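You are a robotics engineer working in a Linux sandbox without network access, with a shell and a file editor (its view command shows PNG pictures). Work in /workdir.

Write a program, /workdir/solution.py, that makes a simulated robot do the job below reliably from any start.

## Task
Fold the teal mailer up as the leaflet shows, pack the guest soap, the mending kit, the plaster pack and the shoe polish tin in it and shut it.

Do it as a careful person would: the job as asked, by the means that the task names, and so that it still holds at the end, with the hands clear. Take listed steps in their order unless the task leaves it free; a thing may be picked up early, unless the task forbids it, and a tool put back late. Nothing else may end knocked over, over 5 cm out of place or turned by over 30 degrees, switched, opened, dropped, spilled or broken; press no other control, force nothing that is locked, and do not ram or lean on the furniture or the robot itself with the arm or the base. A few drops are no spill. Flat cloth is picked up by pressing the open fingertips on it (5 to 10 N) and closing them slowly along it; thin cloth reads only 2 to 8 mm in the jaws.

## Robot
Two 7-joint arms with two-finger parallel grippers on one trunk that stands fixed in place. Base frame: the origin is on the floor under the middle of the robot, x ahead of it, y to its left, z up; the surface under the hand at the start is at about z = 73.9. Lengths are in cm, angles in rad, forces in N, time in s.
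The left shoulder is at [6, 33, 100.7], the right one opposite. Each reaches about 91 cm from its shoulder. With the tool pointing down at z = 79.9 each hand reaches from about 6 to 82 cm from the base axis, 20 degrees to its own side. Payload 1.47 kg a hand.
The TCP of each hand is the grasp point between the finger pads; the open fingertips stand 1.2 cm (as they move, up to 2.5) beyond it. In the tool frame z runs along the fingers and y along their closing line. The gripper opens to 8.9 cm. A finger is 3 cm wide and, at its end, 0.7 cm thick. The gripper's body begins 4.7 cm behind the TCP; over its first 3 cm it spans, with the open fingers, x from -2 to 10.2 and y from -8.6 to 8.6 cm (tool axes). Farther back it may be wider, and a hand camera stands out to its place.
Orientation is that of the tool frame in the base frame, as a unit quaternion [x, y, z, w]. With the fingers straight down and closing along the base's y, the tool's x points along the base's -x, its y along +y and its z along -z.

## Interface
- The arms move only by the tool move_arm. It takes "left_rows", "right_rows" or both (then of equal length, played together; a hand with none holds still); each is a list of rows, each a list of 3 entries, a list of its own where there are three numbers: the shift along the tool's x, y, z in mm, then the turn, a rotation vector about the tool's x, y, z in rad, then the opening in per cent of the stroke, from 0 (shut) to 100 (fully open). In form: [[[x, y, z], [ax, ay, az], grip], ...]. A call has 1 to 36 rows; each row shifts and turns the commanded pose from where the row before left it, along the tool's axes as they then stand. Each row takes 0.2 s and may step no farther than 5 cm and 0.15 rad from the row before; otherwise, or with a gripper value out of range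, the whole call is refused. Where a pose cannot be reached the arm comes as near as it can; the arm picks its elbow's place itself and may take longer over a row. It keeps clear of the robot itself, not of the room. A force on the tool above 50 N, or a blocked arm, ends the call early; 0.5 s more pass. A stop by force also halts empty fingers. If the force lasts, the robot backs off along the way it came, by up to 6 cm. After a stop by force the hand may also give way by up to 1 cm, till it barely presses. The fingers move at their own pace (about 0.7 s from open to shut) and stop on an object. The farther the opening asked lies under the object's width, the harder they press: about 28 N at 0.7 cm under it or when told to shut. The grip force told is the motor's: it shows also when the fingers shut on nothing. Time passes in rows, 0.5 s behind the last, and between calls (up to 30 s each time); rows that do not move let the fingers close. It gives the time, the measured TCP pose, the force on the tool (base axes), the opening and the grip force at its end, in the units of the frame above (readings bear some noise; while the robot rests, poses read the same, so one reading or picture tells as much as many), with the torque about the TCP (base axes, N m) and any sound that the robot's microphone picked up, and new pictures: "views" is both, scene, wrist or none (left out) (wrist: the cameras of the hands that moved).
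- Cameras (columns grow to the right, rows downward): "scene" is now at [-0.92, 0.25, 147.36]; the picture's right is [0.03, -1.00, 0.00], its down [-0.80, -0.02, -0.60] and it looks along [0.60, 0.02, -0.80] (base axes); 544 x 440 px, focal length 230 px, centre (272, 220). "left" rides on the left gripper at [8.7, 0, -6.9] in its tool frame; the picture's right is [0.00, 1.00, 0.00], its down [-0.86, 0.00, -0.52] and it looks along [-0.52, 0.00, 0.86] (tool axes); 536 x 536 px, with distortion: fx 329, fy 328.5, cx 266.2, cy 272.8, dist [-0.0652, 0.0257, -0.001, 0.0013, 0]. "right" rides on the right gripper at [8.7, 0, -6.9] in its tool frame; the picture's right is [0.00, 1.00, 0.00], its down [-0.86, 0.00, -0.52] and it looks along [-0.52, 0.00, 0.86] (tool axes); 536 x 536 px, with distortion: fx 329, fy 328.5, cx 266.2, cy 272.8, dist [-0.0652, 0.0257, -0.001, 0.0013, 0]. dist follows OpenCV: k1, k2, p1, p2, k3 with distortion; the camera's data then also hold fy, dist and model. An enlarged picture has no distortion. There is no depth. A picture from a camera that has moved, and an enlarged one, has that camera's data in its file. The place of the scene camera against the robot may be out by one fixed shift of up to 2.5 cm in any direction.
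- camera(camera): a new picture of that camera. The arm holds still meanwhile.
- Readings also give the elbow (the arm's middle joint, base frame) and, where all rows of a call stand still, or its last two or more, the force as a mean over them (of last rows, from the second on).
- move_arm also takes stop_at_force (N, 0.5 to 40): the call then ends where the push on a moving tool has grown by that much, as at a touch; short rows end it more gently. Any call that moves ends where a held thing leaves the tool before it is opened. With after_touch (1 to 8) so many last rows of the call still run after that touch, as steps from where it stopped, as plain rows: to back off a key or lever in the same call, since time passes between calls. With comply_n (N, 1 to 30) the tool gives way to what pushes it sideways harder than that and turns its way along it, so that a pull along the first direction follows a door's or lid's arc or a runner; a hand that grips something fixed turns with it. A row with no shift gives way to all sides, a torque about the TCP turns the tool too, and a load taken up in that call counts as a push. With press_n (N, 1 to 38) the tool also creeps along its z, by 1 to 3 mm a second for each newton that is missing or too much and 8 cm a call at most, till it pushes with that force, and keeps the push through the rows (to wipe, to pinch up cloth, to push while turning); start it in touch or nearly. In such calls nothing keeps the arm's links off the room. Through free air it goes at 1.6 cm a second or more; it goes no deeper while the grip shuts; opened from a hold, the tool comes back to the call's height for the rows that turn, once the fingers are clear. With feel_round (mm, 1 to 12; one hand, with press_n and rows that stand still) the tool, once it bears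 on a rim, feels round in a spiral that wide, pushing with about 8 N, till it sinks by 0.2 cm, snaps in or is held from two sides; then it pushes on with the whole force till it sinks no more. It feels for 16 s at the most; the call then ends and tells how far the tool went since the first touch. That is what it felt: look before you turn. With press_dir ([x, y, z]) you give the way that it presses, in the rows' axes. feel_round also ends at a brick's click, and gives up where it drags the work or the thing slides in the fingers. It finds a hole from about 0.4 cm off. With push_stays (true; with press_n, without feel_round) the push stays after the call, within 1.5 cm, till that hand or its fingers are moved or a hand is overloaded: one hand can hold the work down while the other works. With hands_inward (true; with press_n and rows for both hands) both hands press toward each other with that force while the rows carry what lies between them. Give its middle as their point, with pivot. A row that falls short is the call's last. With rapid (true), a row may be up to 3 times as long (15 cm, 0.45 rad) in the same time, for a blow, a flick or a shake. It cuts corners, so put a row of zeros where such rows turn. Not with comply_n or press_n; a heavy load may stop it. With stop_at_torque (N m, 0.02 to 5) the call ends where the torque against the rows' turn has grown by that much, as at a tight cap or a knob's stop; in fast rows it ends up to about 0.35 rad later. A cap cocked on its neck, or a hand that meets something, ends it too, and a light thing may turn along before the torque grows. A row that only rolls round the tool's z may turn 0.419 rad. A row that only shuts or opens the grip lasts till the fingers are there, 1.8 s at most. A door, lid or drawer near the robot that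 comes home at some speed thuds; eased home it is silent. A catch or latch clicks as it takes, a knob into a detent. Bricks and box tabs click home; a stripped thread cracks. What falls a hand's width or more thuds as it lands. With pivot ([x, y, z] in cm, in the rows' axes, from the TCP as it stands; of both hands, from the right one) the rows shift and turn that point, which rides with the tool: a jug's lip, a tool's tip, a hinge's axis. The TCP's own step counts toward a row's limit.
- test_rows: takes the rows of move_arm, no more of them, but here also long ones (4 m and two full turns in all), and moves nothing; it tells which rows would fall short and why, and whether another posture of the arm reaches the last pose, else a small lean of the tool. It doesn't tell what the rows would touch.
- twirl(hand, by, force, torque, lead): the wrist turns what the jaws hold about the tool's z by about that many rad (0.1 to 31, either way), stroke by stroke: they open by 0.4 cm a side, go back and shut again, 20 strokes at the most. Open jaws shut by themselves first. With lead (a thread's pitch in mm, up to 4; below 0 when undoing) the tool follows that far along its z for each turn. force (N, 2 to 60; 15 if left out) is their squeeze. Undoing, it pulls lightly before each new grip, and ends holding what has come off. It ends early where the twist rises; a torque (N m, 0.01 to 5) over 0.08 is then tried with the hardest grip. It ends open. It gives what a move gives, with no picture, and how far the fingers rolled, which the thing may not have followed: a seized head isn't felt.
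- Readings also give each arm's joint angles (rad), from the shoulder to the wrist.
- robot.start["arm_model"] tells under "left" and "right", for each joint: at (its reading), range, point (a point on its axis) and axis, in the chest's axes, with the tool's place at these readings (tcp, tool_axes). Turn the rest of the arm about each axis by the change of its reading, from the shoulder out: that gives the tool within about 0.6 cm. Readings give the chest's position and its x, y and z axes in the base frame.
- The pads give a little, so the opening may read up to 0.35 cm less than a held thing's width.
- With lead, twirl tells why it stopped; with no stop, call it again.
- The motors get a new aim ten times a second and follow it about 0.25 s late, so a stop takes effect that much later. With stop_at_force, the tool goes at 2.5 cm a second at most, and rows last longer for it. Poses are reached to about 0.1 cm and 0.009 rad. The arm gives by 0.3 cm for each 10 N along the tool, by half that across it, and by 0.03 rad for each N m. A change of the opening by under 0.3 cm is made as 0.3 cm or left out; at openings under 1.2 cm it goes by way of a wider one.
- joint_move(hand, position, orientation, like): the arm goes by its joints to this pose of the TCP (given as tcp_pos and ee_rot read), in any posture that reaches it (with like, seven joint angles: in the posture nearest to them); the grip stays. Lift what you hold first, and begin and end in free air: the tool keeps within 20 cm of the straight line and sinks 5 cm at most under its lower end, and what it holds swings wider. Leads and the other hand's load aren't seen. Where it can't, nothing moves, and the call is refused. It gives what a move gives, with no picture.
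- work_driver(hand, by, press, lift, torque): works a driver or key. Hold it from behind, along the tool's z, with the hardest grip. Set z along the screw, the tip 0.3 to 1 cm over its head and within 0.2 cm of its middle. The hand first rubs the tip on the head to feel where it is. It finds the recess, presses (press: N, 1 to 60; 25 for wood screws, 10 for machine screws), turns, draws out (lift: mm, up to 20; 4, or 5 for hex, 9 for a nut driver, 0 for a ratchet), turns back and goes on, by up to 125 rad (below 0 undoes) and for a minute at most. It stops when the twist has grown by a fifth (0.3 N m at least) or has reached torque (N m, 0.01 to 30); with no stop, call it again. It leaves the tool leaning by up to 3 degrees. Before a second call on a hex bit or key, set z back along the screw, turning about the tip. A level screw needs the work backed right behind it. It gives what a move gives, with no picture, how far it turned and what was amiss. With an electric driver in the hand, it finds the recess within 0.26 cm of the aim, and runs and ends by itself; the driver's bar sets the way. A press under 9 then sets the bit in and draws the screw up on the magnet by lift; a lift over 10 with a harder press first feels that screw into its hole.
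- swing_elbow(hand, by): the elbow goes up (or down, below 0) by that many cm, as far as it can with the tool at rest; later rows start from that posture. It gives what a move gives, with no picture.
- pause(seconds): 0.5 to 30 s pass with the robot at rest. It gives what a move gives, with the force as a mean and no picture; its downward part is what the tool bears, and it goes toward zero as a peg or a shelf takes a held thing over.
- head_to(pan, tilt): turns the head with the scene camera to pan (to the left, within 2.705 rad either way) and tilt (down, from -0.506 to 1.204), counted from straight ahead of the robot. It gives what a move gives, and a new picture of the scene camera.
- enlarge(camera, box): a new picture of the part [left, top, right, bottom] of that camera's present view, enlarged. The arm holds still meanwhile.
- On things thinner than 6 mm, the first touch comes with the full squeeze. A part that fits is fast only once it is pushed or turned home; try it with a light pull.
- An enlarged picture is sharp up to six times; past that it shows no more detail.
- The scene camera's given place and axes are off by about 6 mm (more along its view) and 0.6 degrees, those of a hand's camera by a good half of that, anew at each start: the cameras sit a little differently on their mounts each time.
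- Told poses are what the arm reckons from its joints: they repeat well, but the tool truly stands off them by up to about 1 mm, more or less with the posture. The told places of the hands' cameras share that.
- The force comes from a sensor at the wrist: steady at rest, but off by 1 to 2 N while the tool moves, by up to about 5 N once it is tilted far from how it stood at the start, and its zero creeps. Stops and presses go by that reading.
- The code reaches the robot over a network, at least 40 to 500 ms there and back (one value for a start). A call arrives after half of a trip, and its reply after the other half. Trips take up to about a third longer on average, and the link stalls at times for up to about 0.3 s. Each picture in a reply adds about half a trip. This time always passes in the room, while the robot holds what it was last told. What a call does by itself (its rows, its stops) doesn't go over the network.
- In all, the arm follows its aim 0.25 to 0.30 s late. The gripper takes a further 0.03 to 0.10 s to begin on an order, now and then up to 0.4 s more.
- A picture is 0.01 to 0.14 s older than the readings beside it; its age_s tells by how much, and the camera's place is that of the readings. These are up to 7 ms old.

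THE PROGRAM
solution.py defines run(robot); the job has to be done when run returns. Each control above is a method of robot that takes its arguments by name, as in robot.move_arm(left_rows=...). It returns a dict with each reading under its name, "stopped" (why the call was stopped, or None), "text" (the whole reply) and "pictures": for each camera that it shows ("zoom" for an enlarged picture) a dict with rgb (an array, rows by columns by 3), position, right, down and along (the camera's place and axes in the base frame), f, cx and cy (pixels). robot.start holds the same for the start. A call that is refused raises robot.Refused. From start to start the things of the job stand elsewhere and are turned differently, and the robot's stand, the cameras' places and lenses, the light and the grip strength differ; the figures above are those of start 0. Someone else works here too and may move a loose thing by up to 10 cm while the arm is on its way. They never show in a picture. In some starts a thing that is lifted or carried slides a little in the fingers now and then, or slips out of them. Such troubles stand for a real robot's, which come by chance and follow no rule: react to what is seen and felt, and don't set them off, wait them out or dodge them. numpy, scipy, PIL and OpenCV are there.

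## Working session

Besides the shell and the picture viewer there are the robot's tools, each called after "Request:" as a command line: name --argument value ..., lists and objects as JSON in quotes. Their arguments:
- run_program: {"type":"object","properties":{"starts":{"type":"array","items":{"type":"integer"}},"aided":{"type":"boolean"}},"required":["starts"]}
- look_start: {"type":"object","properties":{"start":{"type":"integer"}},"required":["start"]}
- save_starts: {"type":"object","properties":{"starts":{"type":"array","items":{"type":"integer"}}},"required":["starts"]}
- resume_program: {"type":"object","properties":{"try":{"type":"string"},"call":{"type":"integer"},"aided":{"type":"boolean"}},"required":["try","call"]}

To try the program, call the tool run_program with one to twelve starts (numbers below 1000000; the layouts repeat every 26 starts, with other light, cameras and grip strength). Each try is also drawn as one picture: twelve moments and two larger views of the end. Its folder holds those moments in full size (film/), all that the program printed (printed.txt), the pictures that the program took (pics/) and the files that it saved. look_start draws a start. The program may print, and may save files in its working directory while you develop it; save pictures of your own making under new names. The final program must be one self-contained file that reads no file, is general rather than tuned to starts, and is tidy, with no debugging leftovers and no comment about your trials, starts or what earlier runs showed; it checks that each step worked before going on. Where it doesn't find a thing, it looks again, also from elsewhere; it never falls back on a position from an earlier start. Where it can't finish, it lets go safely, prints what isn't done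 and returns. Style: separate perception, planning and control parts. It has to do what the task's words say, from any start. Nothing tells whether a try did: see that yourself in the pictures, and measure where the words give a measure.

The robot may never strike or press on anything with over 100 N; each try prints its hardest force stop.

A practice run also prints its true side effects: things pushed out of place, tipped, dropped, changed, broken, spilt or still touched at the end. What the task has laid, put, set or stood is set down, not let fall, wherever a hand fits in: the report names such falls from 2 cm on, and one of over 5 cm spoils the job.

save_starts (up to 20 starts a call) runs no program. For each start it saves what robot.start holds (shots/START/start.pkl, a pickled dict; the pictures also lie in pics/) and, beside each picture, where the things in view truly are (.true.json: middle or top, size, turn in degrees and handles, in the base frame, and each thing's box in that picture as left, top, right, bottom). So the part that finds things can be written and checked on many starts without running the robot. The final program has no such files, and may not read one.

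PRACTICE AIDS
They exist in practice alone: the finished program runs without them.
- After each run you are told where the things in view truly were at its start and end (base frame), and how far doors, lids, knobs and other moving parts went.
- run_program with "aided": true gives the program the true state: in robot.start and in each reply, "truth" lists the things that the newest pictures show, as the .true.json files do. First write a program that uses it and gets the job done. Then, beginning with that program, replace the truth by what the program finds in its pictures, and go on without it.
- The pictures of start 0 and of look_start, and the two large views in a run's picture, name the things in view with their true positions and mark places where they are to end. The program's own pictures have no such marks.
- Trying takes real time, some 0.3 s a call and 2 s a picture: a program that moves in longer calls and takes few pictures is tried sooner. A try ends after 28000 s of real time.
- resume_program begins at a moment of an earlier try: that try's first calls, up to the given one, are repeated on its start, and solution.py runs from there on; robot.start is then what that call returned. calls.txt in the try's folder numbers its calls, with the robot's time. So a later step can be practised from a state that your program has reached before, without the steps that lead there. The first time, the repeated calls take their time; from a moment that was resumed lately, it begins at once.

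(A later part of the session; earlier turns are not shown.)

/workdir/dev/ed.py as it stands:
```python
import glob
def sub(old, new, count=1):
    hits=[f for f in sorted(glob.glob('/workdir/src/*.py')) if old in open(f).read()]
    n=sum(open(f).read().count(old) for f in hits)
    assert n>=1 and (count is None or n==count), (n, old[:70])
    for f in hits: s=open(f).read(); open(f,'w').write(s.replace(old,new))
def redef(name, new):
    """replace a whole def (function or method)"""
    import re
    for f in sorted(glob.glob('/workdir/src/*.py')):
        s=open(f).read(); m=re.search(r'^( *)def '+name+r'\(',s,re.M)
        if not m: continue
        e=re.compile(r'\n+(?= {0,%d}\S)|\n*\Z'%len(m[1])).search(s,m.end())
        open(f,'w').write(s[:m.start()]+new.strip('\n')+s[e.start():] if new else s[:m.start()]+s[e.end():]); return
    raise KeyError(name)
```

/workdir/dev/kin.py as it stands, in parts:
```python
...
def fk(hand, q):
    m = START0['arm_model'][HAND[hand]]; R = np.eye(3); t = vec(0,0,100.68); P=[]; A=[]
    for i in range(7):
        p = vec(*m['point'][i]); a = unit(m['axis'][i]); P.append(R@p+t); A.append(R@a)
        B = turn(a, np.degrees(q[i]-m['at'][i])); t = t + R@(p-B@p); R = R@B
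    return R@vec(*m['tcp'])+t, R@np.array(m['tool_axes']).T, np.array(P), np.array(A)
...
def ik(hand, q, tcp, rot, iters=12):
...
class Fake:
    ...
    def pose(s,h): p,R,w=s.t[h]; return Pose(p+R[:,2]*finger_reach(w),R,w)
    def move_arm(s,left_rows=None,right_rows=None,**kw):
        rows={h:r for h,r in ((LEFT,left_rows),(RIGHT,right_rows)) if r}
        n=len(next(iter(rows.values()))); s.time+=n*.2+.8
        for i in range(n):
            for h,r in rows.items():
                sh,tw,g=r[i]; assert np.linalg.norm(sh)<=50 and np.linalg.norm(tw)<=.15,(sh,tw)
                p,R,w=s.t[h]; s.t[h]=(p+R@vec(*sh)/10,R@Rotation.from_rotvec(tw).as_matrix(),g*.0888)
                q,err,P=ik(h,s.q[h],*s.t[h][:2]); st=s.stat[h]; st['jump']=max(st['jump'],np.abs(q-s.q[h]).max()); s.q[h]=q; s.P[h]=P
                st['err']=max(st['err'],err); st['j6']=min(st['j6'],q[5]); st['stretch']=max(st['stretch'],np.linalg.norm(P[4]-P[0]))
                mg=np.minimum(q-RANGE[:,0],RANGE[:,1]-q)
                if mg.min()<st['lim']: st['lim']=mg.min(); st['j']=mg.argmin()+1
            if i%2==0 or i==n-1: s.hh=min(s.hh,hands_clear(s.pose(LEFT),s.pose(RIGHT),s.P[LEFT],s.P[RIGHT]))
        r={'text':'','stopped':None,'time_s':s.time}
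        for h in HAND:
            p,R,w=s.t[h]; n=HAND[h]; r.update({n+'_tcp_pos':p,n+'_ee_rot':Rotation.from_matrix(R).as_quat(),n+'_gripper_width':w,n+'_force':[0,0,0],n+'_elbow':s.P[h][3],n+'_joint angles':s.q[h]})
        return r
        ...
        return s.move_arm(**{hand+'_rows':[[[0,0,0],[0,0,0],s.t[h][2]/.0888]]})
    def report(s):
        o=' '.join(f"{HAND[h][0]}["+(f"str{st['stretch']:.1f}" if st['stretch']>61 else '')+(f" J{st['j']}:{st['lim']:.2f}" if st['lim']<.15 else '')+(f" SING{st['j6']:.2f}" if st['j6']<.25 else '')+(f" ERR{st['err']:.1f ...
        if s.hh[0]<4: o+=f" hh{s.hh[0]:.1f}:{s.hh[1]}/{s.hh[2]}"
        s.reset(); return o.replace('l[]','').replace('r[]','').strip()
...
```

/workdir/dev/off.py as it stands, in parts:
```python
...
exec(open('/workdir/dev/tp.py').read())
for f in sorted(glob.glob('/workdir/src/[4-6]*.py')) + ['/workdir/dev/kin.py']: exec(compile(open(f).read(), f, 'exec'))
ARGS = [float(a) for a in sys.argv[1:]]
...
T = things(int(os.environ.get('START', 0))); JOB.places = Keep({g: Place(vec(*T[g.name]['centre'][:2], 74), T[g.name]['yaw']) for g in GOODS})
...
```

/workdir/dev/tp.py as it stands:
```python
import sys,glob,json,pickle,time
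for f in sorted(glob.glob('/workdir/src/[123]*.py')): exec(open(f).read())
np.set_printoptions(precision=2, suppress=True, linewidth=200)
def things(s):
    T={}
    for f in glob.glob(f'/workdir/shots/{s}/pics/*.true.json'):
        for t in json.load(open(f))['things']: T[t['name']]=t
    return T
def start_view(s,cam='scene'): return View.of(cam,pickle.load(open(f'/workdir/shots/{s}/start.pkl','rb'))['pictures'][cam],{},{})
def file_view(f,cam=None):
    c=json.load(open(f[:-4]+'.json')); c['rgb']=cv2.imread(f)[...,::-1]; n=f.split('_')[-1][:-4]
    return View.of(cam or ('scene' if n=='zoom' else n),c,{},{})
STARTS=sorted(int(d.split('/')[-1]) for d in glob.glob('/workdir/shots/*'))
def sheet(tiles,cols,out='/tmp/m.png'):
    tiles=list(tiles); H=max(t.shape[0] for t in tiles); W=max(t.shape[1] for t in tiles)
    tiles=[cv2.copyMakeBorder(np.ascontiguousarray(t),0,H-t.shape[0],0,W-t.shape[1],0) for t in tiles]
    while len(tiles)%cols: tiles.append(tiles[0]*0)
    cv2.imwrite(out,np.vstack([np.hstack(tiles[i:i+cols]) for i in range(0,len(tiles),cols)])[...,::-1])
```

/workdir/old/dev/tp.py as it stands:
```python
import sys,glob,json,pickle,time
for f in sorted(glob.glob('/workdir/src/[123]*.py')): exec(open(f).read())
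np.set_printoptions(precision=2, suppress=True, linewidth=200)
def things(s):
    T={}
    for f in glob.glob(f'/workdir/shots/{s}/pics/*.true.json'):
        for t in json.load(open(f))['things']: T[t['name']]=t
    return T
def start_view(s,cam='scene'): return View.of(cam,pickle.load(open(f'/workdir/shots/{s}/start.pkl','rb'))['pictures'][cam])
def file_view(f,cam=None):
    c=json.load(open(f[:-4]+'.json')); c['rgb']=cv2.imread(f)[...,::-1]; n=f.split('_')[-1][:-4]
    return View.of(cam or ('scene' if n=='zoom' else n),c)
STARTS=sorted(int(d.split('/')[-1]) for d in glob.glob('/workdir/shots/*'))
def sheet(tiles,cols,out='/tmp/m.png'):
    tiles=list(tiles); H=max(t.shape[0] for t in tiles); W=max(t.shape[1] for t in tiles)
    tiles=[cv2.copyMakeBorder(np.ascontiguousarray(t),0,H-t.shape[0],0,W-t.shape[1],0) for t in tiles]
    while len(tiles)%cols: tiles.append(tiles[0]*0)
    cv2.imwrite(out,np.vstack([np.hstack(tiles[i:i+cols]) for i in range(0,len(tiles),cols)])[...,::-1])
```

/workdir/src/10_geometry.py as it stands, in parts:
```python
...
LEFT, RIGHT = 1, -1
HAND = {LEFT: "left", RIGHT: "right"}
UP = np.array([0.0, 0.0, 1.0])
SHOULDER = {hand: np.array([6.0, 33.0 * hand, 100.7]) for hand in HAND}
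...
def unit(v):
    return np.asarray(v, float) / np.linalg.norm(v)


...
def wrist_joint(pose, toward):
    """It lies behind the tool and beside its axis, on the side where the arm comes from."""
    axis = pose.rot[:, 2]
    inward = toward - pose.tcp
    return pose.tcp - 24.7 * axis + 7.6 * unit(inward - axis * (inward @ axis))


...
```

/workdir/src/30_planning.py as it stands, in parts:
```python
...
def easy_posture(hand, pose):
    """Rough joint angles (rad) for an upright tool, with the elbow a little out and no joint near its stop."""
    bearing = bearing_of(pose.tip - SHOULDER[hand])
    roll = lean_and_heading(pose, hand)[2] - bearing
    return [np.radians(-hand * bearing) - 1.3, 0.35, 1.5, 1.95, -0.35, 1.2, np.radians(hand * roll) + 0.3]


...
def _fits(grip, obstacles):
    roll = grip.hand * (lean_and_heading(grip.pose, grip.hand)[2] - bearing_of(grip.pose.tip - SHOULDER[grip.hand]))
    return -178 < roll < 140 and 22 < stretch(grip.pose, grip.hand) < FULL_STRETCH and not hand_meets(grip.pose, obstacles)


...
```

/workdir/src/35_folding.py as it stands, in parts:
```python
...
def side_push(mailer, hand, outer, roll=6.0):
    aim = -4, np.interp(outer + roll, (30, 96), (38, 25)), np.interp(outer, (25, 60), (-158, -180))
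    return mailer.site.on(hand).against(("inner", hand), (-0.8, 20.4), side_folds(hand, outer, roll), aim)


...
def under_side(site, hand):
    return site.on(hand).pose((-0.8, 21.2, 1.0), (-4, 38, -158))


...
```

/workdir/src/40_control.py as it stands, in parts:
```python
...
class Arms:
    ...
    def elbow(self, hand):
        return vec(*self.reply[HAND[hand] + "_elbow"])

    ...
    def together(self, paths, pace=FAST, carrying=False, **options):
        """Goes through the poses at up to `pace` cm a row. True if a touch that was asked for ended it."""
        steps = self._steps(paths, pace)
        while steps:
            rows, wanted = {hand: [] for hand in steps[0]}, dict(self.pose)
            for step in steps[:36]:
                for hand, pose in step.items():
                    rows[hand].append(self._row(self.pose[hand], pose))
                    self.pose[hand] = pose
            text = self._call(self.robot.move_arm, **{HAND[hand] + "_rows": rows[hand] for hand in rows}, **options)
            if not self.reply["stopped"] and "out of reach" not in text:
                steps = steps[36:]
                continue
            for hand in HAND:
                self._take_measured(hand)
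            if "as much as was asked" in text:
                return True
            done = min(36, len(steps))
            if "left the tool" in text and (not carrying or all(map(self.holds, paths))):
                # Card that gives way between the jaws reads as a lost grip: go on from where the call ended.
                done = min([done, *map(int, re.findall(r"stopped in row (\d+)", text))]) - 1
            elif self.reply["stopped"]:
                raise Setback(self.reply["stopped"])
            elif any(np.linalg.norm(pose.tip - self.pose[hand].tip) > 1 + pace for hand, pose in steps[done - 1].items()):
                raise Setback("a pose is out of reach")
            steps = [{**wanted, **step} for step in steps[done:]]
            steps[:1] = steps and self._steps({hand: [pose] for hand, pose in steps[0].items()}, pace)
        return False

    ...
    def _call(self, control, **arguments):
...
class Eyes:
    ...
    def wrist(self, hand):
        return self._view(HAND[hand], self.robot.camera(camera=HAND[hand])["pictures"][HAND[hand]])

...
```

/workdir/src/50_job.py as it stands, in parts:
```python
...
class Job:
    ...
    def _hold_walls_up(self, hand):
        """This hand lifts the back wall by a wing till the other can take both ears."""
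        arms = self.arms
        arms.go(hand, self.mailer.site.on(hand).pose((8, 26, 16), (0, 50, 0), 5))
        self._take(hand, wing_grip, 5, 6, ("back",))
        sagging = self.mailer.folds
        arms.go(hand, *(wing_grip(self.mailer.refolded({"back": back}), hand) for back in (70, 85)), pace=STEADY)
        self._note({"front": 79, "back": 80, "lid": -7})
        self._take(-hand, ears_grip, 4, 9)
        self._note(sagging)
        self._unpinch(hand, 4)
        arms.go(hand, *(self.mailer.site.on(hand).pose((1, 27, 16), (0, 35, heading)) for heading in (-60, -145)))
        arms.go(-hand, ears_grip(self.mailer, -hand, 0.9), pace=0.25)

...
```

```bash
cd /workdir && python3 - <<'E'
exec(open('dev/ed.py').read())
redef('cramped','''
    def _splay(self, hand):
        """How far the elbow stands out sideways from over the line between shoulder and wrist."""
        line = wrist_joint(self.pose[hand], self.elbow(hand)) - SHOULDER[hand]
        return (self.elbow(hand) - SHOULDER[hand]) @ unit(np.cross(UP, line)) * hand

    def _keep_elbow_in(self, hand):
        """The arm knows nothing of the walls beside the table."""
        if self._splay(hand) > 8 and hand * self.elbow(hand)[1] > 44:
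            with suppress(Setback):
                self._call(self.robot.swing_elbow, hand=HAND[hand], by=25)

    def cramped(self, hand):
        """Whether the shoulder has wound itself up or the elbow has swung inward."""
        return abs(self.reply[HAND[hand] + "_joint angles"][0]) > 2.3 or self._splay(hand) < -4
''')
sub('''        while steps:
            rows,''','''        while steps:
            for hand in paths:
                self._keep_elbow_in(hand)
            rows,''')
s=open('dev/kin.py').read()
s=s.replace("    def report(s):","""    def swing_elbow(s,hand,by):
        h=LEFT if hand=='left' else RIGHT; z0=s.P[h][3][2]; s.swings=getattr(s,'swings',0)+1
        for i in range(150):
            p,R,P,A=fk(h,s.q[h]); J=np.vstack([np.cross(A,p-P).T/30, A.T]); n=np.linalg.svd(J)[2][-1]; d=(np.cross(A[:3],P[3]-P[:3]).T@n[:3])
            if P[3][2]>z0+by or abs(d[2])<0.08*np.linalg.norm(d): break
            s.q[h]=ik(h,s.q[h]+n*np.sign(d[2])*.05,*s.t[h][:2])[0]
        return s.move_arm(**{hand+'_rows':[[[0,0,0],[0,0,0],s.t[h][2]/.0888]]})
    def report(s):""").replace("                mg=np.minimum(q-","                b=P[4]+fk(h,q)[3][4]*((P[3]-P[4])@fk(h,q)[3][4]); st['ext']=max(st.get('ext',0),h*b[1]+4.5,h*P[3][1]+6,h*P[4][1]+6)\n                mg=np.minimum(q-").replace("""["+(f"str""","""["+(f"X{st['ext']:.0f} " if h<0 and st.get('ext',0)>62 else '')+(f"str""")
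open('dev/kin.py','w').write(s)
E
grep -n NULLGAIN dev/kin.py | head -1 | cut -c1-100; for x in 38 33; do python3 dev/off.py $x 0 2>&1 | grep -E "X[0-9]|ERR|str6[3-9]|Setb|J[0-9]:|JUMP|arm|Error" | sed -E 's/ [lr]\.[a-z]+\/.*//; s/ +/ /g' | tr '\n' ';' | cut -c1-1500; echo; done
```

```text
7:NULLGAIN=float(os.environ.get('NG',0.3))
 _hold_walls_ 480 l[ J7:0.06] ; _raise_side 413 l[ J7:0.07 JUMP0.6]; _raise_side 413 r[ J7:0.02] ;

 _fold_ear 404 r[ J7:0.06 SING0.23]; _fold_ear 405 r[ J7:0.13] ; _hold_walls_ 480 l[ J7:0.01] ; _raise_side 413 l[ J7:0.01 JUMP0.6]; _raise_side 413 r[X62 J7:0.04 JUMP1.2] ; _raise_side 415 r[X62 ]; _reach_for 298 r[ J7:0.08] ; _pick 309 r[ J7:0.08] ; _pick 310 r[ J7:0.06] ; _pick 311 r[ J7:0.06] ; pack 529 r[ J7:0.07] ;
```

```bash
cd /workdir && python3 - <<'E'
exec(open('dev/ed.py').read())
sub("np.interp(outer, (25, 60), (-158, -180))","np.interp(outer, (25, 80), (-140, -180))")
sub("(-0.8, 21.2, 1.0), (-4, 38, -158)","(-0.8, 21.2, 1.15), (-4, 38, -140)")
sub("for heading in (-60, -145)","for heading in (-60, -125)")
sub("-178 < roll < 140","-168 < roll < 150")
sub("[np.radians(-hand * bearing) - 1.3, 0.35, 1.5, 1.95, -0.35, 1.2, np.radians(hand * roll) + 0.3]","[np.radians(-hand * bearing) - 1.0, 0.25, 1.1, 1.95, -0.2, 1.2, np.radians(hand * roll) + 0.2]")
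E
for x in "38 0" "33 0" "46 0"; do python3 dev/off.py $x 2>&1 | grep -E "X[0-9]|ERR|str6[3-9]|Setb|J[0-9]:|JUMP|arm|Error|^  _raise" | sed -E 's/ +/ /g' | tr '\n' ';' | cut -c1-700; echo; done; dev/t 043_start3 6 | sed -n '1,14p' | grep -E " m[01]" | cut -c1-60;  for r in 043_start3 042_start5 043_start13 043_start11; do grep -E "s6 .*_click_home:169[36]" runs/$r/trace.txt | head -2 | sed -E 's/.*(lF[^ ]*) .*(M\[[^ ]*) .*## \[[^]]*\](\[[^]]*\]).*\](\[[^]]*\])g.* ## .*/\1 \2 \3 \4/'; done
```

```text
 _raise_side 413 l[ J7:0.00] r.link/front earR:-0.1@0; _raise_side 415 l.tip/table:-0.2@1; _raise_side 413 r[ J7:0.02 JUMP0.6] ; _raise_side 415 r.tip/table:-0.2@1;

 _fold_ear 404 r[ J7:0.06 SING0.23] r.link/wingR:-0.1@13 r.body/wingR:0.2@13; _fold_ear 405 r[ J7:0.13] ; _raise_side 413 l[ J7:0.01 JUMP0.7] r.link/front earR:-0.1@0; _raise_side 415 l.tip/table:-0.2@1; _raise_side 413 r[ J7:0.01 JUMP0.9] ; _raise_side 415 r.tip/table:-0.2@1; _reach_for 298 r[ J7:0.08] ; _pick 309 r[ J7:0.08] ; _pick 310 r[ J7:0.06] ; _pick 311 r[ J7:0.06] ; pack 529 r[ J7:0.07] ;

 _raise_side 413 l[ J7:0.05] r.link/front earR:-0.1@0; _raise_side 415 l.tip/table:-0.2@1; _raise_side 413 r[ J7:0.02] ; _raise_side 415 r.tip/table:-0.2@1;

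138 2 m0.88 d-0.0,-0.0,0 B=50(51) 0.3s
142 1 m0.97 d0.1,-0.0,0  0.1s
146 2 m0.92 d0.1,-0.0,-0  0.3s
lF-1,2,-1w0.92 M[51.7,0.5,74.3]y1t0 [50.66,9.67,78.25] [51.8,-8.74,77.68]
lF1,-5,0w1.12 M[51.6,0.6,74.2]y1t0 [50.56,9.81,77.94] [51.76,-8.64,77.68]
lF0,0,0w0.00 M[49.0,0.4,74.7]y1t0 [48.12,9.69,84.16] [49.44,-8.78,78.25]
lF1,2,-1w0.91 M[52.3,0.3,73.9]y1t0 [51.26,9.5,77.86] [52.46,-8.86,77.68]
lF1,-3,1w1.28 M[52.3,0.3,73.8]y1t0 [51.22,9.75,77.6] [52.46,-8.86,77.67]
lF0,3,0w0.96 M[54.0,0.2,73.4]y1t0 [52.98,9.45,77.5] [54.16,-8.98,77.16]
lF0,-3,1w1.28 M[54.0,0.2,73.4]y1t0 [52.98,9.7,77.22] [54.16,-8.98,77.15]
```

```bash
cd /workdir && ls && wc -l src/*.py && ls runs | tail -20
```

```text
__pycache__
dev
ex
old
pics
runs
shots
solution.py
src
start0
  338 src/10_geometry.py
  205 src/20_perception.py
  157 src/25_table.py
  230 src/30_planning.py
  164 src/35_folding.py
  173 src/40_control.py
  582 src/50_job.py
   24 src/60_run.py
 1873 total
038_start2
038_start5
038_start9
039_start2
040_start1
040_start5
040_start9
041_start0
041_start1
041_start5
041_start9
042_start0
042_start4
042_start5
042_start9
043_start11
043_start13
043_start3
043_start4
043_start6
```

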